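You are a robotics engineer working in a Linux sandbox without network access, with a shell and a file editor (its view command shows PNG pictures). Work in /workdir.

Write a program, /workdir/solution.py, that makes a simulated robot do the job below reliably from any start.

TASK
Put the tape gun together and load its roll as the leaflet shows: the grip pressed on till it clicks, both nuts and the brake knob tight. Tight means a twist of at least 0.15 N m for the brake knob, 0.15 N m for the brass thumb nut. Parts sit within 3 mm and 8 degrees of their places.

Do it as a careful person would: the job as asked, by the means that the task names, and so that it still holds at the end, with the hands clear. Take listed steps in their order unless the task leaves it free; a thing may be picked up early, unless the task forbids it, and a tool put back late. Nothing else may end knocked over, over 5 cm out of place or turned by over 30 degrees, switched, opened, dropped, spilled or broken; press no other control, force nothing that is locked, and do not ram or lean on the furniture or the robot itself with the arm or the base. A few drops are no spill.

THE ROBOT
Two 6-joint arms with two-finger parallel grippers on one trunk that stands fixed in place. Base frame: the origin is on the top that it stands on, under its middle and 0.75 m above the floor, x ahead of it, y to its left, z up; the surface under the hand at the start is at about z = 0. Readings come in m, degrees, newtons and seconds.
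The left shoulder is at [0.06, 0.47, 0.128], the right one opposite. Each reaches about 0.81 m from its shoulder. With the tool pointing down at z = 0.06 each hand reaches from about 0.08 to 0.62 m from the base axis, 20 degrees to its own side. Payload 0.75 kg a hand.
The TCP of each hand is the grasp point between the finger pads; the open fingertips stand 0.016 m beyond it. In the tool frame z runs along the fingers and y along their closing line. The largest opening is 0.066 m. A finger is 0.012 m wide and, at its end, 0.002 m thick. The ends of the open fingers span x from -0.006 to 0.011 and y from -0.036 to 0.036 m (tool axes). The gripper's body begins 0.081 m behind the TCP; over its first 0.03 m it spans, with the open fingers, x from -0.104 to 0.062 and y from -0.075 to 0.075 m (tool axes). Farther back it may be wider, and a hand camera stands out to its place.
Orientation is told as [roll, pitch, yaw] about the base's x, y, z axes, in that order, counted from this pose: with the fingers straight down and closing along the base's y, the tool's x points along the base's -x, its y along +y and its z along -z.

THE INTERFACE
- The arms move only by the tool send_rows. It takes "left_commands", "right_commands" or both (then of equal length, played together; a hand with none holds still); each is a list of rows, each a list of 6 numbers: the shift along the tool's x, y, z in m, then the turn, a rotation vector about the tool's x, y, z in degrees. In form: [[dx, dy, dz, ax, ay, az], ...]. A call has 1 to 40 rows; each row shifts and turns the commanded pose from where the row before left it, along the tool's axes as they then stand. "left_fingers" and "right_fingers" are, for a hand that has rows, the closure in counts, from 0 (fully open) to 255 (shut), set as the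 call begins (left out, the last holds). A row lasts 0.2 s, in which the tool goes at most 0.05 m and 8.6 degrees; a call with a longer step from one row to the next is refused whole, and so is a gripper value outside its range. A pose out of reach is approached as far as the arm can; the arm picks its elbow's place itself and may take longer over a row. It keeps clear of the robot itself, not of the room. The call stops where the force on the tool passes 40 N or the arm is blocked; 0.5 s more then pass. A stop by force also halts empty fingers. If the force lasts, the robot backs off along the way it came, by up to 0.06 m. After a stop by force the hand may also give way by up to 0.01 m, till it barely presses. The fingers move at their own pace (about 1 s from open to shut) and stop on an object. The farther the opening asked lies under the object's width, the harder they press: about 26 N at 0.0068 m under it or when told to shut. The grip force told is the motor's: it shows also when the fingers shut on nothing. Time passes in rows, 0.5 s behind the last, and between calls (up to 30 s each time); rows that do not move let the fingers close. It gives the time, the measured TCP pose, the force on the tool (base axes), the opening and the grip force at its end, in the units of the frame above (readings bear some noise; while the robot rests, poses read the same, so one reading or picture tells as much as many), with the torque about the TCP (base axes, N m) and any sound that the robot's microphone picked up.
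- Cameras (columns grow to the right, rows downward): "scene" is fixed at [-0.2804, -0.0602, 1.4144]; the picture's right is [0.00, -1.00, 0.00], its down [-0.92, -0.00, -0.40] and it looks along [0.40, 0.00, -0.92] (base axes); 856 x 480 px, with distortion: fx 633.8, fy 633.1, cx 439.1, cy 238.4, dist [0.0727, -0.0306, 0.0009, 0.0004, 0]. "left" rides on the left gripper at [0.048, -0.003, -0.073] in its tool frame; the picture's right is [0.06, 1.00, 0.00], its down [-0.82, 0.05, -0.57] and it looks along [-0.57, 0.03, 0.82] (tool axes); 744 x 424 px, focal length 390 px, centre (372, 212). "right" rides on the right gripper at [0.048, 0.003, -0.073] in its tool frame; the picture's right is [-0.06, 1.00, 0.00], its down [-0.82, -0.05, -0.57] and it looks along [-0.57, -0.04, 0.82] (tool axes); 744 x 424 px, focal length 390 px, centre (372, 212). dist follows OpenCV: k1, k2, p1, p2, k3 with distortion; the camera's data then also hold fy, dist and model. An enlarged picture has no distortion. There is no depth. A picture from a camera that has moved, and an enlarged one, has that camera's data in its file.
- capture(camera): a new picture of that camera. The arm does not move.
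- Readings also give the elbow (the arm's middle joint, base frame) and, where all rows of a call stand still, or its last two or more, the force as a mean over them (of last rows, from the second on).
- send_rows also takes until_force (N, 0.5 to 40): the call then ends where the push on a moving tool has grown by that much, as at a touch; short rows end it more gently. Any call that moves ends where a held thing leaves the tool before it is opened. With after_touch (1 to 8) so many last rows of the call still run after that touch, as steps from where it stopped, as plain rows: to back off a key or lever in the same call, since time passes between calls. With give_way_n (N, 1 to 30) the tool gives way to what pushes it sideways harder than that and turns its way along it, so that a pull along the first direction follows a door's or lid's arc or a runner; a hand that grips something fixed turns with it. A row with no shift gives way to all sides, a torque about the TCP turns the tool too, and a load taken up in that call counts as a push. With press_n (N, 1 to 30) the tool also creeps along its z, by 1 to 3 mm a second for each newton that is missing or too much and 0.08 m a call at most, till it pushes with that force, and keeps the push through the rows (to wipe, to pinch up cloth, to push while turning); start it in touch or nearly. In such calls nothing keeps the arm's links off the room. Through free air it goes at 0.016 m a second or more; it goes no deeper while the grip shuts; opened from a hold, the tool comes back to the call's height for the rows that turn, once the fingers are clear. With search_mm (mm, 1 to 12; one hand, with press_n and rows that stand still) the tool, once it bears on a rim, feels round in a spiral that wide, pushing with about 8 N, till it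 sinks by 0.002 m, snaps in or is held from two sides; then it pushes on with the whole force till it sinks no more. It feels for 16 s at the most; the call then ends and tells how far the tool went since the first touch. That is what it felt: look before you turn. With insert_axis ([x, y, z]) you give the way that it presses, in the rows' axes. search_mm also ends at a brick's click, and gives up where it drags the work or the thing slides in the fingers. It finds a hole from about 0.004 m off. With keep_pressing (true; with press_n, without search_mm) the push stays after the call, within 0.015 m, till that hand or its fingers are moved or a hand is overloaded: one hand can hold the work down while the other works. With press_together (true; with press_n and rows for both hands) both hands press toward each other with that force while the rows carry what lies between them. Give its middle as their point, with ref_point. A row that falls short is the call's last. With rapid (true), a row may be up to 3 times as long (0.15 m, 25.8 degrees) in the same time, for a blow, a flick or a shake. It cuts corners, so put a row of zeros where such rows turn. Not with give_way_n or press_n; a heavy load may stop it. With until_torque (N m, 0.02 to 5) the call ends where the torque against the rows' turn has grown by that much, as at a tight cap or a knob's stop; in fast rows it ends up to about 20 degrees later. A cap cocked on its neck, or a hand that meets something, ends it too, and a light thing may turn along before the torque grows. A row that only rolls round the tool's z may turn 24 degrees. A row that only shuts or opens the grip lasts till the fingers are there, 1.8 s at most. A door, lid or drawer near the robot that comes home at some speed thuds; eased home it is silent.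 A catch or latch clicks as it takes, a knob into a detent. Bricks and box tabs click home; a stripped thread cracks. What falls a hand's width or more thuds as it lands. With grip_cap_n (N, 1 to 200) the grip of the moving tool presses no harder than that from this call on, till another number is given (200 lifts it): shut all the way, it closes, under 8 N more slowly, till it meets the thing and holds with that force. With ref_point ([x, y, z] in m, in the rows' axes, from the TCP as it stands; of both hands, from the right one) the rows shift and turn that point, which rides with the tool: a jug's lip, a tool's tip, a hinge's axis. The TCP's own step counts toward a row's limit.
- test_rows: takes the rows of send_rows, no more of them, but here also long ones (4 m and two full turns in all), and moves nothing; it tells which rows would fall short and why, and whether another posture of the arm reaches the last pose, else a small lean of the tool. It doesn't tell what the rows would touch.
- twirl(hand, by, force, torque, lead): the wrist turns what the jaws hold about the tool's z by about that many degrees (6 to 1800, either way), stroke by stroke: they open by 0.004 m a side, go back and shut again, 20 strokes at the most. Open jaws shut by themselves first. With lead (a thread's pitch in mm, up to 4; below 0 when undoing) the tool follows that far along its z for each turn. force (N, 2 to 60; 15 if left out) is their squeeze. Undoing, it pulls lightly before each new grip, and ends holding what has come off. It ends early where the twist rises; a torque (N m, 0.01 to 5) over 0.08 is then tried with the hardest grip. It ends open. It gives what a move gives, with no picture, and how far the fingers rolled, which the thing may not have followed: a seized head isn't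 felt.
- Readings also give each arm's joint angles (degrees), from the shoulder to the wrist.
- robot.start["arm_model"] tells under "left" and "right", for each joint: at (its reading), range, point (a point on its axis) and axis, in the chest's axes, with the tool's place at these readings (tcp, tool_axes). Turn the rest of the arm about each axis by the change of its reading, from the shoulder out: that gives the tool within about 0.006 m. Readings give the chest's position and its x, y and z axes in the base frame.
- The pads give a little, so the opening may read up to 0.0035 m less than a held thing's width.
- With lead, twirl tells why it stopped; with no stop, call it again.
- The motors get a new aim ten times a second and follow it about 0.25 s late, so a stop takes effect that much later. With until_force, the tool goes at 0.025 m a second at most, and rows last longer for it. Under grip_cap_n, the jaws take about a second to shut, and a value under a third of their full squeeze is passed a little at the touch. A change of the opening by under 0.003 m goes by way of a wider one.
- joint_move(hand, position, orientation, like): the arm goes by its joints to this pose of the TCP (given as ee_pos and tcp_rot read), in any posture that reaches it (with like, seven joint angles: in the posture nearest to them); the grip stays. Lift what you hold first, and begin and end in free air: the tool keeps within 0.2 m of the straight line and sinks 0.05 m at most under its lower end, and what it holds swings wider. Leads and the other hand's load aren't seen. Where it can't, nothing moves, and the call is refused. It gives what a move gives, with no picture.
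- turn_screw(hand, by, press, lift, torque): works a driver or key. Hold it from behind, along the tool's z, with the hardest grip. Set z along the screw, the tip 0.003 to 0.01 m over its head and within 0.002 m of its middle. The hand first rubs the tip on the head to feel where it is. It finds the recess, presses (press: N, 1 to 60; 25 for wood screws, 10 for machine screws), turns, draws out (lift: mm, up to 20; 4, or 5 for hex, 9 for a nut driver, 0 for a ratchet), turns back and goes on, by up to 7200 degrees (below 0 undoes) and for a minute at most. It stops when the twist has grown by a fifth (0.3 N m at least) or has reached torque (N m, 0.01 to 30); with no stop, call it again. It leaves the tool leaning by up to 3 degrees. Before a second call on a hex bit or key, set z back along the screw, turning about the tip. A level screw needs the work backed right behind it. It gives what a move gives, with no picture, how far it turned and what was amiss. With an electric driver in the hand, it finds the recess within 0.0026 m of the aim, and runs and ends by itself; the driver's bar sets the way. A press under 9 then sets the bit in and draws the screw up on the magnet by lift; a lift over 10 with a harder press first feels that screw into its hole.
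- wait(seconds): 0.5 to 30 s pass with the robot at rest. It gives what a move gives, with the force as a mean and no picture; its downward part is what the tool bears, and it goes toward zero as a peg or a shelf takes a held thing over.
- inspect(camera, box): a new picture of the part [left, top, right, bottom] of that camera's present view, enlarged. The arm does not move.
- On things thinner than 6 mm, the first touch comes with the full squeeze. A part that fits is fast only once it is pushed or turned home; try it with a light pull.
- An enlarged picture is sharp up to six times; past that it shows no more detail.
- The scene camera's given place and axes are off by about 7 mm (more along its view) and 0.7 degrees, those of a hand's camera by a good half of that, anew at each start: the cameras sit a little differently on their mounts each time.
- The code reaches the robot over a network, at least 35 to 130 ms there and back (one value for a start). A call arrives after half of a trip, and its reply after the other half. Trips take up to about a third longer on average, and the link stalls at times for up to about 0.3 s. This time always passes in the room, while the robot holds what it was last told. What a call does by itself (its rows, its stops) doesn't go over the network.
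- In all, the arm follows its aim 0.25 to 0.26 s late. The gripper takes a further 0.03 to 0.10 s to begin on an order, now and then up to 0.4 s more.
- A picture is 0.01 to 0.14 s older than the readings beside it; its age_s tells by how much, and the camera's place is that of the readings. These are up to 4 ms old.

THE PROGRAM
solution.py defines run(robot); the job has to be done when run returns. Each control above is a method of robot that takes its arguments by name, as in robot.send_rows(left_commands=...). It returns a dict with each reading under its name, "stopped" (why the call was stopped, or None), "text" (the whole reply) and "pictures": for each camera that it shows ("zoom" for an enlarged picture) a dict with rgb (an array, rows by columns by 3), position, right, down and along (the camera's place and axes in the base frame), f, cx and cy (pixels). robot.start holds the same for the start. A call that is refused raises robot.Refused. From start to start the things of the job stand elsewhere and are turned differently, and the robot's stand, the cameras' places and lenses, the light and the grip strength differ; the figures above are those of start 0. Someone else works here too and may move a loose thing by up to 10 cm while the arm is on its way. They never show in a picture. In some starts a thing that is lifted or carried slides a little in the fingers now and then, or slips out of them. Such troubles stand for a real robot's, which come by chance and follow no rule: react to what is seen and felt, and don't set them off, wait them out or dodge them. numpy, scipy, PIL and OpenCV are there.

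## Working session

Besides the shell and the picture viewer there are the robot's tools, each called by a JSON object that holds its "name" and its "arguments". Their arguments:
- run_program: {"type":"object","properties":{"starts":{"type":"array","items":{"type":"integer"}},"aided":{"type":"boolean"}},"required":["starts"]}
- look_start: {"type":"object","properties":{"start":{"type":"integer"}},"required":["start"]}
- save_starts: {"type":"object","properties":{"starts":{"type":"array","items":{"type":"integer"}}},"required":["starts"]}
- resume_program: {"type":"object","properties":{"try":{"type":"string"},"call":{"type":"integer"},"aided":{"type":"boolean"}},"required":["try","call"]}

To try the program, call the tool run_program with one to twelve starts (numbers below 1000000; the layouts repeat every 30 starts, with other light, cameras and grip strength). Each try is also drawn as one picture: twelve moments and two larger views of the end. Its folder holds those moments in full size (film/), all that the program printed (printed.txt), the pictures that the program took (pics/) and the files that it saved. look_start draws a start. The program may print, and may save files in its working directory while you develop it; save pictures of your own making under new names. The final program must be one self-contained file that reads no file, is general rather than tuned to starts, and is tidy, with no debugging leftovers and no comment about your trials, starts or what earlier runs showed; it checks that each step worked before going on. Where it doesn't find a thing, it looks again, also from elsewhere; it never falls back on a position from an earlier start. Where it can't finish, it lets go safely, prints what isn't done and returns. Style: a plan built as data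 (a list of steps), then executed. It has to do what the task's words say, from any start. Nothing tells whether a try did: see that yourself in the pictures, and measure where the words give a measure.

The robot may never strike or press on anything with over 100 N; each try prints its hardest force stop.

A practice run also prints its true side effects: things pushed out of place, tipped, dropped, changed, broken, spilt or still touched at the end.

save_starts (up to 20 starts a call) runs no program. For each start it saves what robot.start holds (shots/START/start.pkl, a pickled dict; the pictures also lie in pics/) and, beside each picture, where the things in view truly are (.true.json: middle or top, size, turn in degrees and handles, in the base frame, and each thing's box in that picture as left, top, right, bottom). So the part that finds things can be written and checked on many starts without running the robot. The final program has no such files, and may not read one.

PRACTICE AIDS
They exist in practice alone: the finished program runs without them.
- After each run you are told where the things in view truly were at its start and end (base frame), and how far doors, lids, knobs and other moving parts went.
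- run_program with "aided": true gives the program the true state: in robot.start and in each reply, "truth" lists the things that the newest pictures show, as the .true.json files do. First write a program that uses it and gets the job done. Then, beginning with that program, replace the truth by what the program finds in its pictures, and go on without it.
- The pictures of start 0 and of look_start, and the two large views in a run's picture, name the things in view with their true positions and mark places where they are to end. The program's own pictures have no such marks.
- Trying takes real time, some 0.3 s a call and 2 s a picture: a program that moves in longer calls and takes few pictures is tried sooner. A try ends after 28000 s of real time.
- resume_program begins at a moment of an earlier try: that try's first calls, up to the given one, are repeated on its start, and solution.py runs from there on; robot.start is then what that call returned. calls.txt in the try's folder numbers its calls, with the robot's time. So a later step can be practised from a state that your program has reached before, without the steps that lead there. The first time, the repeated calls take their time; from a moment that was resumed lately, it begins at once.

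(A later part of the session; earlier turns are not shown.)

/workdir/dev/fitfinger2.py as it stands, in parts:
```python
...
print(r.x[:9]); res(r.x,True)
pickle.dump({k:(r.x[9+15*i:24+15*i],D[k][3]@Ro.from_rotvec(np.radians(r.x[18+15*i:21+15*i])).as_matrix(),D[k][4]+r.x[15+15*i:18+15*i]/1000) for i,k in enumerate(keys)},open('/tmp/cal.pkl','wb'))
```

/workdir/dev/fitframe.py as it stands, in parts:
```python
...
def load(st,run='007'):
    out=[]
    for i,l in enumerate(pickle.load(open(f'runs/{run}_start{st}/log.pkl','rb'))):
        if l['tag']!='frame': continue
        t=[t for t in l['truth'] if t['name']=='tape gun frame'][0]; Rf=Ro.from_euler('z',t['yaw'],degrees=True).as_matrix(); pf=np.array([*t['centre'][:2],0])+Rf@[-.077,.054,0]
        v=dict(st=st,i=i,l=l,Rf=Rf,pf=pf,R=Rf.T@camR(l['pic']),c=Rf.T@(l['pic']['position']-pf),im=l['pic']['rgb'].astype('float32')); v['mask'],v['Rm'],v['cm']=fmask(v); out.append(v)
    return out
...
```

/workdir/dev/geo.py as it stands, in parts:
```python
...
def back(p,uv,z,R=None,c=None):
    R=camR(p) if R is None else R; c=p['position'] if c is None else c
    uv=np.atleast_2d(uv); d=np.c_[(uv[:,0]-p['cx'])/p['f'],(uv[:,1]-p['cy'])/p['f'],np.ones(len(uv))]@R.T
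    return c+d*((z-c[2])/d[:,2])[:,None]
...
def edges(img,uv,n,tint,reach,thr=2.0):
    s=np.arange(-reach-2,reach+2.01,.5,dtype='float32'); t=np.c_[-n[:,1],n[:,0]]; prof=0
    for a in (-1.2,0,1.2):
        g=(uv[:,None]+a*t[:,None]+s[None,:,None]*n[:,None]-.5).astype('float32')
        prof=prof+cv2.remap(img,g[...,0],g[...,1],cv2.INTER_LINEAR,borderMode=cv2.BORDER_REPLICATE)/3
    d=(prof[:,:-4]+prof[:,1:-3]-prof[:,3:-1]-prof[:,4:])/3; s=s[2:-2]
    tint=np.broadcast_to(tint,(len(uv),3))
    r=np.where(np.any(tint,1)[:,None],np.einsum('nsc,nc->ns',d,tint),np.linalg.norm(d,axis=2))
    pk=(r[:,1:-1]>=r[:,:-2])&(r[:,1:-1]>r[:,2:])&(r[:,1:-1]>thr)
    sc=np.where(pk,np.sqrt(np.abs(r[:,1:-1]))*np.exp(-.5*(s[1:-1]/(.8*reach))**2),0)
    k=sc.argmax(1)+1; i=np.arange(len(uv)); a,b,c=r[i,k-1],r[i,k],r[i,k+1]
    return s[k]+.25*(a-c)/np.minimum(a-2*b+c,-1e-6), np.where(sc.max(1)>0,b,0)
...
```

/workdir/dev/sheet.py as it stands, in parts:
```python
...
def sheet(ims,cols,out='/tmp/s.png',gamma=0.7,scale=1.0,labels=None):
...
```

```bash
mkdir -p /workdir/dev/src; cd /workdir/dev/src; cat > a_geometry.py <<'E'
"""Puts the tape gun together as its leaflet shows.

The hand cameras match the outlines of known shapes. One Kalman filter holds
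the places of all things together with the errors of the arms' joints and of
the cameras' mounts. The job is a list of steps (PLAN), each checked by sight
or by feel before the next begins. Lengths are in metres, in shapes in mm.
"""
from dataclasses import dataclass

import cv2
import numpy as np
from scipy.spatial import ConvexHull
from scipy.spatial.transform import Rotation

MM = 0.001
DEG = np.pi / 180
HANDS = ("right", "left")
SIDE = {"left": 1, "right": -1}
OTHER = {"left": "right", "right": "left"}


class Trouble(Exception):
    """A step did not work out."""


# ------------------------------------------------------------------ poses

def pose(rotation=np.eye(3), position=(0, 0, 0)):
    matrix = np.eye(4)
    matrix[:3, :3] = rotation
    matrix[:3, 3] = position
    return matrix


def shift(x=0.0, y=0.0, z=0.0):
    return pose(position=(x, y, z))


def about_z(angle):
    c, s = np.cos(angle), np.sin(angle)
    return np.array([[c, -s, 0, 0], [s, c, 0, 0], [0, 0, 1, 0], [0, 0, 0, 1]])


def about_y(angle):
    c, s = np.cos(angle), np.sin(angle)
    return np.array([[c, 0, s, 0], [0, 1, 0, 0], [-s, 0, c, 0], [0, 0, 0, 1]])


def motion(six):
    """The pose made of a shift and a rotation vector."""
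    return pose(cv2.Rodrigues(np.array(six[3:], float))[0], six[:3])


def rotation_vector(matrix):
    return Rotation.from_matrix(matrix[:3, :3]).as_rotvec()


def inverse(matrix):
    back = matrix[:3, :3].T
    return pose(back, -back @ matrix[:3, 3])


def moved(matrix, points):
    return points @ matrix[:3, :3].T + matrix[:3, 3]


def heading(matrix):
    """The turn about the vertical, taken from the y axis: right for things and for tools."""
    return np.arctan2(-matrix[0, 1], matrix[1, 1])


def lean(matrix):
    return np.arccos(np.clip(abs(matrix[2, 2]), 0, 1))


def wrapped(angle, period=2 * np.pi):
    return (angle + period / 2) % period - period / 2


def upright(position, yaw):
    return shift(*position) @ about_z(yaw)


def between(a, b, share):
    turned = a[:3, :3] @ cv2.Rodrigues(rotation_vector(inverse(a) @ b) * share)[0]
    return pose(turned, a[:3, 3] + share * (b[:3, 3] - a[:3, 3]))


DOWN = pose(np.diag([-1.0, 1.0, -1.0]))


# ------------------------------------------------------------- kinematics

UPPER_ARM = (0.0595, 0.0, 0.3)
FOREARM = 0.3
HAND_LENGTH = 0.2
FULL_OPENING = 0.066
TIP_Z = 0.016          # the fingertips beyond the TCP
TIP_X = 0.003          # the middle of their width


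def shoulder(hand):
    return np.array([0.06, 0.47 * SIDE[hand], 0.128])


def forward(hand, q):
    return (shift(*shoulder(hand)) @ about_z(q[0]) @ about_y(q[1]) @ shift(*UPPER_ARM) @ about_y(q[2])
            @ shift(z=FOREARM) @ about_z(q[3]) @ about_y(q[4]) @ about_z(q[5]) @ shift(z=HAND_LENGTH))


def joints_for(hand, tool):
    """The joints with the elbow up; beyond reach, those of the stretched arm."""
    wrist = (tool @ shift(z=-HAND_LENGTH))[:3, 3] - shoulder(hand)
    upper, kink = np.linalg.norm(UPPER_ARM), np.arctan2(UPPER_ARM[0], UPPER_ARM[2])
    bend = np.arccos(np.clip((wrist @ wrist - upper ** 2 - FOREARM ** 2) / (2 * upper * FOREARM), -1, 1))
    waist = np.arctan2(wrist[1], wrist[0])
    lift = (np.arctan2(np.hypot(*wrist[:2]), wrist[2]) - kink
            - np.arctan2(FOREARM * np.sin(bend), upper + FOREARM * np.cos(bend)))
    rest = (about_z(waist) @ about_y(lift + bend + kink)).T @ tool
    return np.array([waist, lift, bend + kink, np.arctan2(rest[1, 2], rest[0, 2]),
                     np.arccos(np.clip(rest[2, 2], -1, 1)), np.arctan2(rest[2, 1], -rest[2, 0])])


def within_reach(hand, tool, elbow=32):
    q = joints_for(hand, tool) / DEG
    return q[2] > elbow and 15 < q[4] < 120 and abs(q[5]) < 168 and abs(q[3]) < 80


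E
cat > b_shapes.py <<'E'
# ----------------------------------------------------------------- shapes

# How the colour steps at an outline, inside less outside; ANY takes every step.
ANY = (0, 0, 0)
BLUE = (-0.7, -0.1, 0.7)
RED = (0.7, -0.7, 0)
GREEN = (-0.4, 0.8, -0.4)
PALE = (0.2, 0.5, 0.85)
DARK = (-0.58, -0.58, -0.58)
BLACK = (-0.7, -0.7, -0.1)


def circle(radius, x=0.0, y=0.0, corners=48):
    angles = np.arange(corners) * 2 * np.pi / corners
    return np.c_[x + radius * np.cos(angles), y + radius * np.sin(angles)]


def hull(*outlines):
    points = np.vstack(outlines)
    return points[ConvexHull(points).vertices]


def rectangle(x0, y0, x1, y1, rounding=0.0):
    if not rounding:
        return np.array([[x0, y0], [x1, y0], [x1, y1], [x0, y1]], float)
    return hull(*[circle(rounding, x, y, 16)
                  for x, y in rectangle(x0 + rounding, y0 + rounding, x1 - rounding, y1 - rounding)])


def planes_round(points):
    """The faces of the convex body round these points, as rows of normal and offset."""
    return np.unique(ConvexHull(points).equations.round(6), axis=0)


def edge_rows(points, tangents, tint, weight):
    """Edge samples: place, direction (with the inside on its left), colour step and weight."""
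    rows = np.empty((len(points), 10))
    rows[:, :3], rows[:, 3:6], rows[:, 6:9], rows[:, 9] = points, tangents, tint, weight
    return rows


class Rim:
    """A level outline that shows from everywhere above, as that of a bore."""
    planes = None

    def __init__(self, outline, z, tint=DARK, step=1.5, weight=1.0):
        self.corners, self.top, self.tint, self.weight = outline * MM, z * MM, tint, weight
        sides = np.roll(self.corners, -1, 0) - self.corners
        lengths = np.linalg.norm(sides, axis=1)
        ends = np.cumsum(lengths)
        count = max(12, round(ends[-1] / (step * MM)))
        along = (np.arange(count) + 0.5) * ends[-1] / count
        side = np.searchsorted(ends, along)
        self.side_normals = np.c_[sides[:, 1], -sides[:, 0]] / lengths[:, None]
        self.xy = self.corners[side] + sides[side] * (1 - (ends[side] - along) / lengths[side])[:, None]
        self.normals = self.side_normals[side]
        self.step = step * MM

    def level_edge(self, chosen, z, tint, weight, outward=0.0):
        normals = self.normals[chosen]
        points = np.c_[self.xy[chosen] + normals * np.reshape(outward, (-1, 1)), np.broadcast_to(z, len(normals))]
        return edge_rows(points, np.c_[-normals[:, 1], normals[:, 0], np.zeros(len(normals))], tint, weight)

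    def edges(self, eye):
        return self.level_edge(slice(None), self.top, self.tint, self.weight)


class Prism(Rim):
    """An upright body. Its top edge may be rounded (soft); the weights tell how far its
    near top edge (crease), near bottom edge (foot), far top edge and flanks are trusted."""

    def __init__(self, outline, bottom, top, tint=ANY, step=3.0, soft=0.0, crease=0.0, foot=1.0, far=1.0,
                 flank=1.0):
        super().__init__(outline, top, tint, step)
        self.bottom, self.soft = bottom * MM, soft * MM
        self.crease, self.foot, self.far, self.flank = crease, foot, far, flank
        rough = self.corners[::3] if len(self.corners) == 48 else self.corners
        self.planes = planes_round(np.vstack([np.c_[rough, np.full(len(rough), z)] for z in (self.bottom, self.top)]))

    def edges(self, eye):
        ahead = ((eye[:2] - self.xy) * self.normals).sum(1)
        near = ahead > 0
        slope = np.arctan2(-ahead[~near] - self.soft, eye[2] - self.top + self.soft)
        rows = [self.level_edge(~near, self.top + self.soft * (np.sin(slope) - 1), self.tint, self.far,
                                self.soft * (np.cos(slope) - 1)),
                self.level_edge(near, self.top, ANY, self.crease),
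                self.level_edge(near, self.bottom, self.tint, self.foot)]
        facing = ((eye[:2] - self.corners) * self.side_normals).sum(1) > 0
        heights = np.arange(self.bottom + self.step, self.top - self.soft - self.step / 2, self.step)
        for corner in np.flatnonzero(facing != np.roll(facing, 1)):
            points = np.c_[np.tile(self.corners[corner], (len(heights), 1)), heights]
            rows.append(edge_rows(points, (0, 0, -1 if facing[corner] else 1), self.tint, self.flank))
        return np.vstack(rows)


class Finger:
    """One finger (side +1 or -1) in the tool's frame, with the block it grows from."""

    def __init__(self, side, opening):
        def place(points):
            return (np.array(points, float) * MM + (0, opening / 2, 0)) * (1, side, 1)

        near, far, outer = (8.4, 0, 16), (-1.65, 0, 16), (8.4, 1.65, 16)
        far_root, outer_root = (-22.9, 5.85, -44), (20.3, 28.2, -44)
        self.planes = planes_round(place([near, far, outer, (-1.65, 1.65, 16), far_root, outer_root,
                                          (20.3, 5.85, -44), (-22.9, 28.2, -44)]))
        self.root = planes_round(place([(x, y, z) for x in (-23, 23) for y in (5, 50) for z in (-68, -40)]))
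        rows = []
        for a, b, shares in ((outer_root, outer, np.linspace(0.35, 0.96, 16)), (near, far, np.linspace(0.2, 0.8, 8)),
                             (far, far_root, np.linspace(0.04, 0.9, 16))):
            a, b = place([a, b])
            rows.append(edge_rows(a + np.outer(shares, b - a), side * (b - a) / np.linalg.norm(b - a), BLACK, 1))
        self.rows = np.vstack(rows)

    def edges(self, eye):
        return self.rows


class Shape:
    def __init__(self, *pieces):
        self.pieces = pieces
        self.solids = [piece.planes for piece in pieces if piece.planes is not None]

    def edges(self, eye):
        rows = np.vstack([piece.edges(eye) for piece in self.pieces])
        return rows[rows[:, 9] > 0]


def blocked(solids, eye, points, wider, higher):
    """Which points lie behind one of the solids, these made wider and higher by so much."""
    hidden = np.zeros(len(points), bool)
    for planes in solids:
        level = np.abs(planes[:, 2]) > 0.99
        offsets = planes[:, 3] - np.where(level, higher, wider)
        at_point, at_eye = points @ planes[:, :3].T + offsets, planes[:, :3] @ eye + offsets
        share = at_point / np.where(at_point == at_eye, 1e-12, at_point - at_eye)
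        enter = np.where(at_point > 0, np.where(at_eye < 0, share, 2), 0).max(1)
        leave = np.where((at_point <= 0) & (at_eye > 0), share, 1).min(1)
        hidden |= enter < leave
    return hidden


def fin(angle):
    return Prism(rectangle(11, -2, 35, 2) @ about_z(angle)[:2, :2].T, 3, 41, ANY, foot=0, far=0, flank=0)


def arm_of_bar(x, y):
    """Half of the side bar, without the edges that lie inside the other half."""
    piece = Prism(hull(circle(12), circle(12, x, y)), 0, 6, BLUE, step=2.5)
    along = piece.xy @ (x, y) / np.hypot(x, y) > 3.5 * MM
    piece.xy, piece.normals, piece.flank = piece.xy[along], piece.normals[along], 0
    return piece


# The frame has its origin under the axle and its x along the handle.
CORNER_POST, MIDDLE_POST, INNER_POST, SHORT_POST = (-5, -128), (40, -110), (75, -72), (-5, -98)
PLATE_TOP, SHOULDER_TOP, STUD_TOP, PIN_TOP, AXLE_TOP, HANDLE_TOP, PEG_TOP = 3.8, 57, 74.5, 64.8, 96, 16, 24.5
PLATE = hull(circle(33.8), circle(13.9, *CORNER_POST), circle(20, *MIDDLE_POST), circle(13.9, *INNER_POST),
             [(105.2, -12), (83, 24.7), (105, 20)])
BAR_ENDS = [np.subtract(post, MIDDLE_POST) for post in (CORNER_POST, INNER_POST)]
KNOB_ANGLES = np.arange(72) * 5 * DEG
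KNOB_OUTLINE = circle(1, corners=72) * (16.5 - 1.3 * np.cos(6 * KNOB_ANGLES))[:, None]


def post(place, radius, bottom, top):
    return Prism(circle(radius, *place), bottom, top, step=4, foot=0, far=0, flank=0.7)


SHAPES = {
    "frame": Shape(
        Prism(PLATE, 0.8, PLATE_TOP, BLUE, step=4, flank=0),
        Prism(rectangle(83.5, -11.9, 187.7, 21.9, 4), 0, HANDLE_TOP, BLACK, step=4, soft=4, foot=0, flank=0),
        post((0, 0), 3.9, PLATE_TOP, AXLE_TOP - 2), post(SHORT_POST, 4.9, PLATE_TOP, 31),
        *[post(place, 4.95, PLATE_TOP, SHOULDER_TOP) for place in (CORNER_POST, MIDDLE_POST, INNER_POST)],
        *[post(place, 2.9, SHOULDER_TOP - 1, STUD_TOP - 1) for place in (CORNER_POST, INNER_POST)],
        *[Prism(circle(3, x, 5), HANDLE_TOP, PEG_TOP - 3, step=1.5, foot=0, far=0) for x in (103, 168)]),
    "grip": Shape(Prism(rectangle(-52.5, -17, 52.5, 17, 4), 1, 16, RED, soft=4, foot=0.5, flank=0.5)),
    "guide roller": Shape(Prism(circle(9), 0, 52, step=2, crease=0.5, foot=0.5), Rim(circle(5.5), 52)),
    "press roller": Shape(Prism(circle(16), 0, 52, BLACK, step=2.5, crease=0.3, foot=0.5), Rim(circle(5.5), 52)),
    "wiper": Shape(Prism(rectangle(-8, -25, 8, 25), 0, 52, step=2.5, crease=0.7, foot=0.5),
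                   Prism(rectangle(-30, -22.5, -8, -20.5), 2, 50, step=3, foot=0.5, far=0.7, flank=0.7),
                   Rim(circle(5.5, 0, -15), 52), Rim(circle(5.5, 0, 15), 52)),
    "side bar": Shape(*[arm_of_bar(*end) for end in BAR_ENDS],
                      *[Rim(circle(3.5, *end), 6, ANY, weight=0.7) for end in [(0, 0)] + BAR_ENDS]),
    "nut": Shape(Prism(circle(11.8), 4.5, 12.5, step=2), Prism(circle(7), 0, 4.5, foot=0, far=0, flank=0),
                 Rim(circle(3.2), 13, step=1)),
    "washer": Shape(Prism(circle(20), 0, 4, GREEN, step=2.5, flank=0), Rim(circle(4.3), 4, ANY, weight=0.5)),
    "hub": Shape(Prism(circle(45), 0, 3, RED, step=4, flank=0),
                 Prism(circle(11), 3, 53, step=2, crease=0.7, foot=0, flank=0), Rim(circle(4.3), 53),
                 *[fin(angle * DEG) for angle in (45, 135, 225, 315)]),
    "roll": Shape(Prism(circle(55), 0, 48, step=5, crease=0.5, foot=0.5), Rim(circle(41), 48, PALE, step=4),
                  Rim(circle(38), 48, ANY, step=4, weight=0.5)),
    "disc": Shape(Prism(circle(43), 0, 3, PALE, step=4, flank=0),
                  Prism(circle(12), 3, 10, step=2.5, foot=0, far=0.5, flank=0), Rim(circle(4.3), 10)),
    "spring": Shape(Prism(circle(6.8), 0.5, 11.5, step=1.2, foot=0.5)),
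    "knob": Shape(Prism(KNOB_OUTLINE, 4, 16, BLACK, step=2, foot=0.5, flank=0),
                  Prism(circle(8), 0, 4, foot=0, far=0, flank=0), Rim(circle(4.2), 16, step=1)),
}


E
cat > c_world.py <<'E'
# ------------------------------------------------------------------ sight

class View:
    """A picture of a hand's camera with the readings that go with it."""

    def __init__(self, hand, picture, opening):
        self.hand, self.opening = hand, opening
        self.image = picture["rgb"].astype(np.float32)
        self.image *= 80 / max(np.percentile(self.image[::4, ::4].mean(2), 75), 10)
        self.focus, self.centre = picture["f"], np.array([picture["cx"], picture["cy"]])
        u, _, v = np.linalg.svd(np.c_[picture["right"], picture["down"], picture["along"]])
        self.read_camera = pose(u @ v, picture["position"])
        self.fingers = [Finger(side, opening) for side in (-1, 1)]

    def pixels(self, points):
        return points[..., :2] / np.maximum(points[..., 2:], 1e-3) * self.focus + self.centre

    def holds(self, pixels, border=4):
        height, width = self.image.shape[:2]
        u, v = pixels[..., 0], pixels[..., 1]
        return (u > border) & (u < width - border) & (v > border) & (v < height - border)

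    def project(self, relative, rows):
        """Edge samples in the camera's axes, their pixels and their outward normals in the picture."""
        points = moved(relative, rows[:, :3])
        pixels = self.pixels(points)
        along = self.pixels(points + 0.1 * MM * rows[:, 3:6] @ relative[:3, :3].T) - pixels
        along /= np.linalg.norm(along, axis=1, keepdims=True) + 1e-12
        return points, pixels, np.c_[-along[:, 1], along[:, 0]]

    def find_edges(self, pixels, normals, tints, reach):
        """How far along each normal the likeliest edge lies; nan where there is none."""
        steps = np.arange(-reach - 2, reach + 2.01, 0.5)
        profile = 0
        for aside in (-1.2, 0, 1.2):
            grid = pixels[:, None] - 0.5 + aside * normals[:, None, ::-1] * (-1, 1) + steps[:, None] * normals[:, None]
            profile = profile + cv2.remap(self.image, grid.astype(np.float32), None, cv2.INTER_LINEAR,
                                          borderMode=cv2.BORDER_REPLICATE) / 3
        change = (profile[:, :-4] + profile[:, 1:-3] - profile[:, 3:-1] - profile[:, 4:]) / 3
        strength = np.where(tints.any(1)[:, None], np.einsum("nsc,nc->ns", change, tints),
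                            np.linalg.norm(change, axis=2))
        before, here, after, steps = strength[:, :-2], strength[:, 1:-1], strength[:, 2:], steps[3:-3]
        peaks = (here >= before) & (here > after) & (here > 3)
        score = np.where(peaks, np.sqrt(np.abs(here)) * np.exp(-0.5 * (steps / (0.8 * reach)) ** 2), 0)
        best = np.arange(len(pixels)), score.argmax(1)
        finer = 0.25 * (before - after)[best] / np.minimum((before - 2 * here + after)[best], -1e-6)
        return np.where(score[best] > 0, steps[best[1]] + finer, np.nan)


@dataclass
class Fit:
    """The filter's state after a picture, and for each thing the share and number of edges that agree."""
    mean: np.ndarray
    spread: np.ndarray
    share: dict
    count: dict

    def shows(self, name, share=0.5, count=15):
        return self.share.get(name, 0) >= share and self.count.get(name, 0) >= count


def sigmas(across, up, tilt, turn):
    """Standard deviations of a pose, from mm and degrees."""
    return np.array([across * MM, across * MM, up * MM, tilt * DEG, tilt * DEG, turn * DEG])


def kind_of(name):
    return "nut" if name.endswith("nut") else name


class World:
    """Where things are, and how the arms and cameras differ from their readings."""

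    def __init__(self):
        self.mean, self.spread = np.zeros(0), np.zeros((0, 0))
        self.slots, self.things, self.read_tool, self.given_mount = {}, {}, {}, {}

    def unknown(self, name, deviations):
        """Starts these entries of the state afresh."""
        if name not in self.slots:
            self.slots[name] = np.arange(len(deviations)) + len(self.mean)
            self.mean = np.pad(self.mean, (0, len(deviations)))
            self.spread = np.pad(self.spread, (0, len(deviations)))
        slot = self.slots[name]
        self.mean[slot] = self.spread[slot, :] = self.spread[:, slot] = 0
        self.loosen(name, deviations)

    def loosen(self, name, deviations):
        self.spread[self.slots[name], self.slots[name]] += np.square(deviations)

    def add_arm(self, hand, read_tool, view):
        self.read_tool[hand] = read_tool
        self.given_mount[hand] = inverse(read_tool) @ view.read_camera
        self.unknown((hand, "joints"), np.array([1.5, 1.5, 1.5, 3.5, 3, 3, 1.5]) * DEG)
        self.unknown((hand, "mount"), sigmas(4, 4, 0.5, 0.5))
        self.unknown((hand, "shake"), sigmas(0.15, 0.2, 0.04, 0.04))

    def put(self, name, parent, base, deviations):
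        """A thing is now at 'base' in its parent: a hand, another thing or, with None, the room."""
        self.things[name] = parent, base
        self.unknown(name, deviations)

    def parent(self, name):
        return self.things[name][0]

    def joint_errors(self, hand, q, mean):
        errors = mean[self.slots[hand, "joints"]]
        return errors[:6] + np.array([0, errors[6] * np.sin(q[1]), 0, 0, 0, 0])

    def tool(self, hand, mean=None):
        mean = self.mean if mean is None else mean
        q = joints_for(hand, self.read_tool[hand])
        true = forward(hand, q + self.joint_errors(hand, q, mean))
        return true @ inverse(forward(hand, q)) @ self.read_tool[hand] @ motion(mean[self.slots[hand, "shake"]])

    def reading_for(self, hand, tool):
        """What the readings say when the tool truly has this pose."""
        q = joints_for(hand, tool)
        return forward(hand, q - self.joint_errors(hand, q, self.mean))

    def mount(self, hand, mean):
        return self.given_mount[hand] @ motion(mean[self.slots[hand, "mount"]])

    def camera(self, hand, mean=None):
        mean = self.mean if mean is None else mean
        return self.tool(hand, mean) @ self.mount(hand, mean)

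    def local(self, name, mean=None):
        return self.things[name][1] @ motion((self.mean if mean is None else mean)[self.slots[name]])

    def place(self, name, mean=None):
        if name is None:
            return np.eye(4)
        if name in HANDS:
            return self.tool(name, mean)
        return self.place(self.parent(name), mean) @ self.local(name, mean)

    def attend(self, view):
        """Takes over the arm's readings from a picture."""
        self.read_tool[view.hand] = view.read_camera @ inverse(self.given_mount[view.hand])
        self.unknown((view.hand, "shake"), sigmas(0.15, 0.2, 0.04, 0.04))
        self.loosen((view.hand, "joints"), np.full(7, 0.01 * DEG))

    def behind_fingers(self, view, points, mean):
        """Which points, in the camera's axes, the fingers hide."""
        mount = self.mount(view.hand, mean)
        solids = [planes for finger in view.fingers for planes in (finger.planes, finger.root)]
        return blocked(solids, mount[:3, 3], moved(mount, points), 0.8 * MM, 0.8 * MM)

    def visible_edges(self, view, name, mean):
        camera = self.camera(view.hand, mean)
        relative = inverse(camera) @ self.place(name, mean)
        if name in HANDS:
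            rows = Shape(*view.fingers).edges(None)
            return rows[view.holds(view.project(relative, rows)[1])]
        rows = SHAPES[kind_of(name)].edges(inverse(relative)[:3, 3])
        points = moved(relative, rows[:, :3])
        seen = view.holds(view.pixels(points)) & ~self.behind_fingers(view, points, mean)
        for other in self.things:
            back = inverse(self.place(other, mean)) @ camera
            wider, higher = (-0.5 * MM, -0.3 * MM) if other == name else (1.0 * MM, -0.4 * MM)
            seen[seen] = ~blocked(SHAPES[kind_of(other)].solids, back[:3, 3], moved(back, points[seen]), wider, higher)
        return rows[seen]

    def sensitivities(self, hand, names, mean):
        """How each thing moves before the camera (shift, turn) with each entry of the state."""
        def relatives(state):
            back = inverse(self.camera(hand, state))
            return [back @ self.place(name, state) for name in names]

        blocks = {(hand, "joints"), (hand, "mount"), (hand, "shake")}
        for name in names:
            while name in self.things:
                blocks.add(name)
                name = self.parent(name)
        undo = [inverse(matrix) for matrix in relatives(mean)]
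        result = np.zeros((len(names), 6, len(mean)))
        for entry in np.concatenate([self.slots[block] for block in blocks]):
            state = mean.copy()
            state[entry] += 1e-5
            for k, matrix in enumerate(relatives(state)):
                step = matrix @ undo[k]
                result[k, :, entry] = np.r_[step[:3, 3], step[2, 1], step[0, 2], step[1, 0]] / 1e-5
        return result

    def fit(self, view, names, reaches=(6, 4, 2.5, 2.5), start=None):
        """Moves the state till the outlines of these things (a hand's name: its fingers) lie on the edges."""
        root = np.linalg.cholesky(self.spread + 1e-14 * np.eye(len(self.mean)))
        mean = self.mean.copy() if start is None else start.copy()
        for reach in reaches:
            targets, slopes = [], self.sensitivities(view.hand, names, mean) @ root
            back = inverse(self.camera(view.hand, mean))
            for name in names:
                rows = self.visible_edges(view, name, mean)
                _, pixels, normals = view.project(back @ self.place(name, mean), rows)
                found = view.find_edges(pixels, normals, rows[:, 6:9], reach) if len(rows) else np.zeros(0)
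                targets.append((rows, normals, (pixels * normals).sum(1) + found))
            for _ in range(3):
                white = np.linalg.solve(root, mean - self.mean)
                matrix, pull, misses = np.eye(len(mean)), white.copy(), []
                back = inverse(self.camera(view.hand, mean))
                for name, slope, (rows, normals, goal) in zip(names, slopes, targets):
                    points = moved(back @ self.place(name, mean), rows[:, :3])
                    misses.append(np.nan_to_num((view.pixels(points) * normals).sum(1) - goal, nan=1e3))
                    push = np.c_[normals, -(normals * points[:, :2]).sum(1) / points[:, 2]] * view.focus / points[:, 2:]
                    push = np.c_[push, np.cross(points, push)]
                    weight = rows[:, 9] * np.isfinite(goal) / (1 + (misses[-1] / max(0.7, reach / 4)) ** 2)
                    matrix += slope.T @ (push.T @ (push * weight[:, None])) @ slope
                    pull += slope.T @ (push.T @ (weight * misses[-1]))
                mean = mean - root @ np.linalg.solve(matrix, pull)
        share, count = {}, {}
        for name, miss, (rows, _, _) in zip(names, misses, targets):
            count[name] = rows[np.abs(miss) < 1.2, 9].sum()
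            share[name] = count[name] / max(rows[:, 9].sum(), 1)
        return Fit(mean, root @ np.linalg.solve(matrix, root.T), share, count)

    def accept(self, fit):
        self.mean, self.spread = fit.mean, fit.spread


E
cd /workdir; cat > dev/viz.py <<'E'
def overlay(world, view, names, mean=None, scale=1.0, label=''):
    mean = world.mean if mean is None else mean
    im = (255 * np.clip(view.image / 190, 0, 1) ** 0.7).astype('uint8')
    im = cv2.resize(im, None, fx=scale, fy=scale, interpolation=cv2.INTER_CUBIC)
    back = inverse(world.camera(view.hand, mean))
    for name in names:
        rows = world.visible_edges(view, name, mean)
        if not len(rows): continue
        _, px, n = view.project(back @ world.place(name, mean), rows)
        f = view.find_edges(px, n, rows[:, 6:9], 2.5)
        for p, e in zip(px, f):
            cv2.circle(im, tuple(((p * scale - .5) * 8).round().astype(int)), 8, (0, 255, 0) if abs(e) < 1.2 else (255, 0, 255), -1, cv2.LINE_AA, 3)
    cv2.putText(im, label, (4, im.shape[0] - 6), 0, 0.5, (255, 255, 255), 1)
    return im
E
cat > dev/core.py <<'E'
import glob, pickle, json, os, sys, time
for _f in sorted(glob.glob('/workdir/dev/src/*.py')) + ['/workdir/dev/viz.py']: exec(compile(open(_f).read(), _f, 'exec'))
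sys.path.insert(0, '/workdir/dev')
from sheet import sheet
np.set_printoptions(precision=2, suppress=True, linewidth=200)
def read_pose(r, h): return pose(Rotation.from_euler('xyz', r[h + '_tcp_rot'], degrees=True).as_matrix(), r[h + '_ee_pos']) @ DOWN
TRUE = {'tape gun frame': ('frame', (-77, 54)), 'red grip shell': ('grip', (0, 0)), 'white guide roller': ('guide roller', (0, 0)), 'black press roller': ('press roller', (0, 0)), 'yellow tape wiper': ('wiper', (11, 0)), 'blue side bar': ('side bar', (5, -10)), 'brass thumb nut': ('nut', (0, 0)), 'green brake washer': ('washer', (0, 0)), 'orange roll hub': ('hub', (0, 0)), 'brown tape roll': ('roll', (0, 0)), 'white retaining disc': ('disc', (0, 0)), 'brake spring': ('spring', (0, 0)), 'brake knob': ('knob', (0, 0))}
def truth_poses(truth):
    out = {}
    for t in truth:
        if t['name'] in TRUE:
            n, o = TRUE[t['name']]
            if n == 'nut': n = 'second nut' if 'first nut' in out else 'first nut'
            out[n] = upright((*t['centre'][:2], t['foot_top_z'][0]), t['yaw'] * DEG) @ shift(o[0] * MM, o[1] * MM)
    return out
E
cat > /tmp/m.py <<'E'
exec(open('/workdir/dev/core.py').read())
cal=pickle.load(open('/tmp/cal.pkl','rb')); REC=[]
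for st in (17,24,9):
    L=pickle.load(open(f'runs/007_start{st}/log.pkl','rb')); w=World(); T={}
    for l in L:
        tp=truth_poses(l['truth'])
        if 'second nut' not in tp: tp.pop('first nut',None)
        T.update(tp)
    for h in HANDS:
        l=[l for l in L if l['cam']==h][0]; w.add_arm(h,read_pose(l['read'],h),View(h,l['pic'],.066))
        x,Rm,cm=cal[(st,h)]; w.mean[w.slots[h,'joints'][:6]]=x[:6]*DEG; d=inverse(w.given_mount[h])@pose(Rm,cm); w.mean[w.slots[h,'mount']]=np.r_[d[:3,3],rotation_vector(d)]
    for n,p in T.items(): w.put(n,None,p,sigmas(.7,.02 if n=='frame' else .5,.02 if n=='frame' else .2,.7))
    ims=[]; t0=time.time(); S={}
    for i,l in enumerate(L):
        if l['cam']=='scene' or l['tag']=='fingers': continue
        h=l['cam']; v=View(h,l['pic'],l['read'][h+'_gripper_width']); w.attend(v)
        names=[n for n in T if len(w.visible_edges(v,n,w.mean))>20 and np.linalg.norm(w.place(n)[:3,3]-w.camera(h)[:3,3])<.33]+[h]
        f=w.fit(v,names); w.accept(f)
        for n in names: S.setdefault(n,[]).append(f.share[n])
        REC.append((st,i,l['tag'],h,w.camera(h),{n:w.place(n) for n in names if n!=h},{n:w.visible_edges(v,n,w.mean) for n in names if n!=h}))
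        if st==17 and i in (4,26,28,31,32,38,63,66,68): ims.append(overlay(w,v,names,label=str(i)))
    print(st,round(time.time()-t0,1),{n:round(float(np.median(s)),2) for n,s in S.items()})
    for h in HANDS: print(w.mean[w.slots[h,'joints']]/DEG,w.mean[w.slots[h,'mount']]/sigmas(1,1,1,1))
    print({n:(w.mean[w.slots[n]][:3]/MM).round(1).tolist() for n in T})
    if ims: sheet(ims,3,gamma=1,scale=.88)
pickle.dump(REC,open('/tmp/rec.pkl','wb'))
E
python3 /tmp/m.py
```

```text
17 12.6 {'frame': 0.95, 'hub': 0.97, 'right': 0.96, 'first nut': 0.96, 'side bar': 0.98, 'spring': 0.55, 'knob': 0.94, 'second nut': 0.95, 'grip': 1.0, 'wiper': 0.89, 'guide roller': 0.98, 'press roller': 1.0, 'left': 0.97, 'washer': 0.9, 'disc': 0.91, 'roll': 0.98}
[-1.81 -0.59  0.34  4.94  0.16  2.44  0.15] [ 1.55 -1.7  -0.53  0.37 -0.43  0.03]
[ 0.09  0.17 -0.39  0.74  1.25 -1.59  0.01] [ 0.18 -5.84 -1.25 -0.13  0.29  0.39]
{'frame': [-1.9, 0.0, -0.0], 'washer': [-2.1, -0.5, 0.4], 'hub': [-1.9, -0.8, 0.6], 'roll': [-1.8, -0.8, 0.8], 'disc': [-2.1, -1.7, 0.2], 'spring': [-1.4, 0.2, -1.4], 'press roller': [-1.2, 0.7, 0.7], 'guide roller': [-1.1, 0.2, 1.0], 'wiper': [-1.0, -0.3, 1.7], 'side bar': [-1.2, 0.5, 0.4], 'knob': [-0.8, -0.8, 0.4], 'first nut': [-1.8, -0.4, -0.0], 'second nut': [-1.8, -0.4, 0.0], 'grip': [-1.6, -0.7, 2.8]}
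24 11.5 {'frame': 0.94, 'hub': 0.97, 'first nut': 0.98, 'right': 0.95, 'side bar': 0.99, 'spring': 0.73, 'knob': 0.97, 'second nut': 0.95, 'grip': 1.0, 'wiper': 0.86, 'guide roller': 0.99, 'press roller': 1.0, 'left': 0.99, 'washer': 0.95, 'disc': 0.87, 'roll': 0.98}
[-0.3  -0.1   0.21  1.31 -0.78  1.62  0.17] [-0.75 -0.59 -4.58  0.24 -0.27 -0.34]
[ 0.13 -0.1  -0.   -0.03  0.03  2.93  0.03] [ 0.79 -1.61  2.38  0.02 -0.25  0.23]
{'frame': [-0.4, 1.7, -0.0], 'washer': [-1.3, 1.1, 0.2], 'hub': [-1.0, 0.4, 0.2], 'roll': [-1.0, 0.9, 0.5], 'disc': [-1.4, 0.4, 0.1], 'spring': [-0.8, 1.1, -0.9], 'press roller': [-0.7, 2.4, -0.2], 'guide roller': [-0.5, 2.2, -0.1], 'wiper': [-0.4, 1.7, 0.0], 'side bar': [-1.0, 1.7, -0.1], 'knob': [-0.6, 1.2, 0.2], 'first nut': [-0.6, 1.2, 0.3], 'second nut': [-0.6, 1.3, 0.2], 'grip': [-0.7, 1.9, 2.0]}
9 11.4 {'frame': 0.35, 'right': 0.96, 'side bar': 0.99, 'first nut': 0.96, 'press roller': 1.0, 'spring': 0.52, 'knob': 0.94, 'second nut': 0.94, 'grip': 1.0, 'guide roller': 0.98, 'wiper': 0.88, 'hub': 0.09, 'left': 0.95, 'washer': 0.03, 'disc': 0.08, 'roll': 0.15}
[ 0.1   0.36 -0.4  -1.35  1.09  0.9  -0.27] [ 4.18  2.41  0.81 -0.16 -0.28  0.02]
[ 0.1  -2.28  2.9   2.48  1.03  1.5  -1.58] [ 2.67 -0.26  7.46  0.21  0.37 -0.1 ]
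{'frame': [1.0, 0.2, -0.0], 'washer': [-0.2, 0.3, 0.0], 'hub': [-1.0, 0.1, 0.9], 'roll': [0.2, -0.9, -0.1], 'disc': [0.4, -0.3, 0.3], 'spring': [-0.7, -0.4, -0.7], 'press roller': [1.8, -0.9, -0.2], 'guide roller': [1.8, -0.8, -0.2], 'wiper': [1.3, -1.1, 0.0], 'side bar': [0.5, -1.3, -0.4], 'knob': [0.8, -1.3, -0.4], 'first nut': [0.5, -1.4, -0.5], 'second nut': [0.6, -1.5, -0.4], 'grip': [1.3, -1.9, 1.9]}
```

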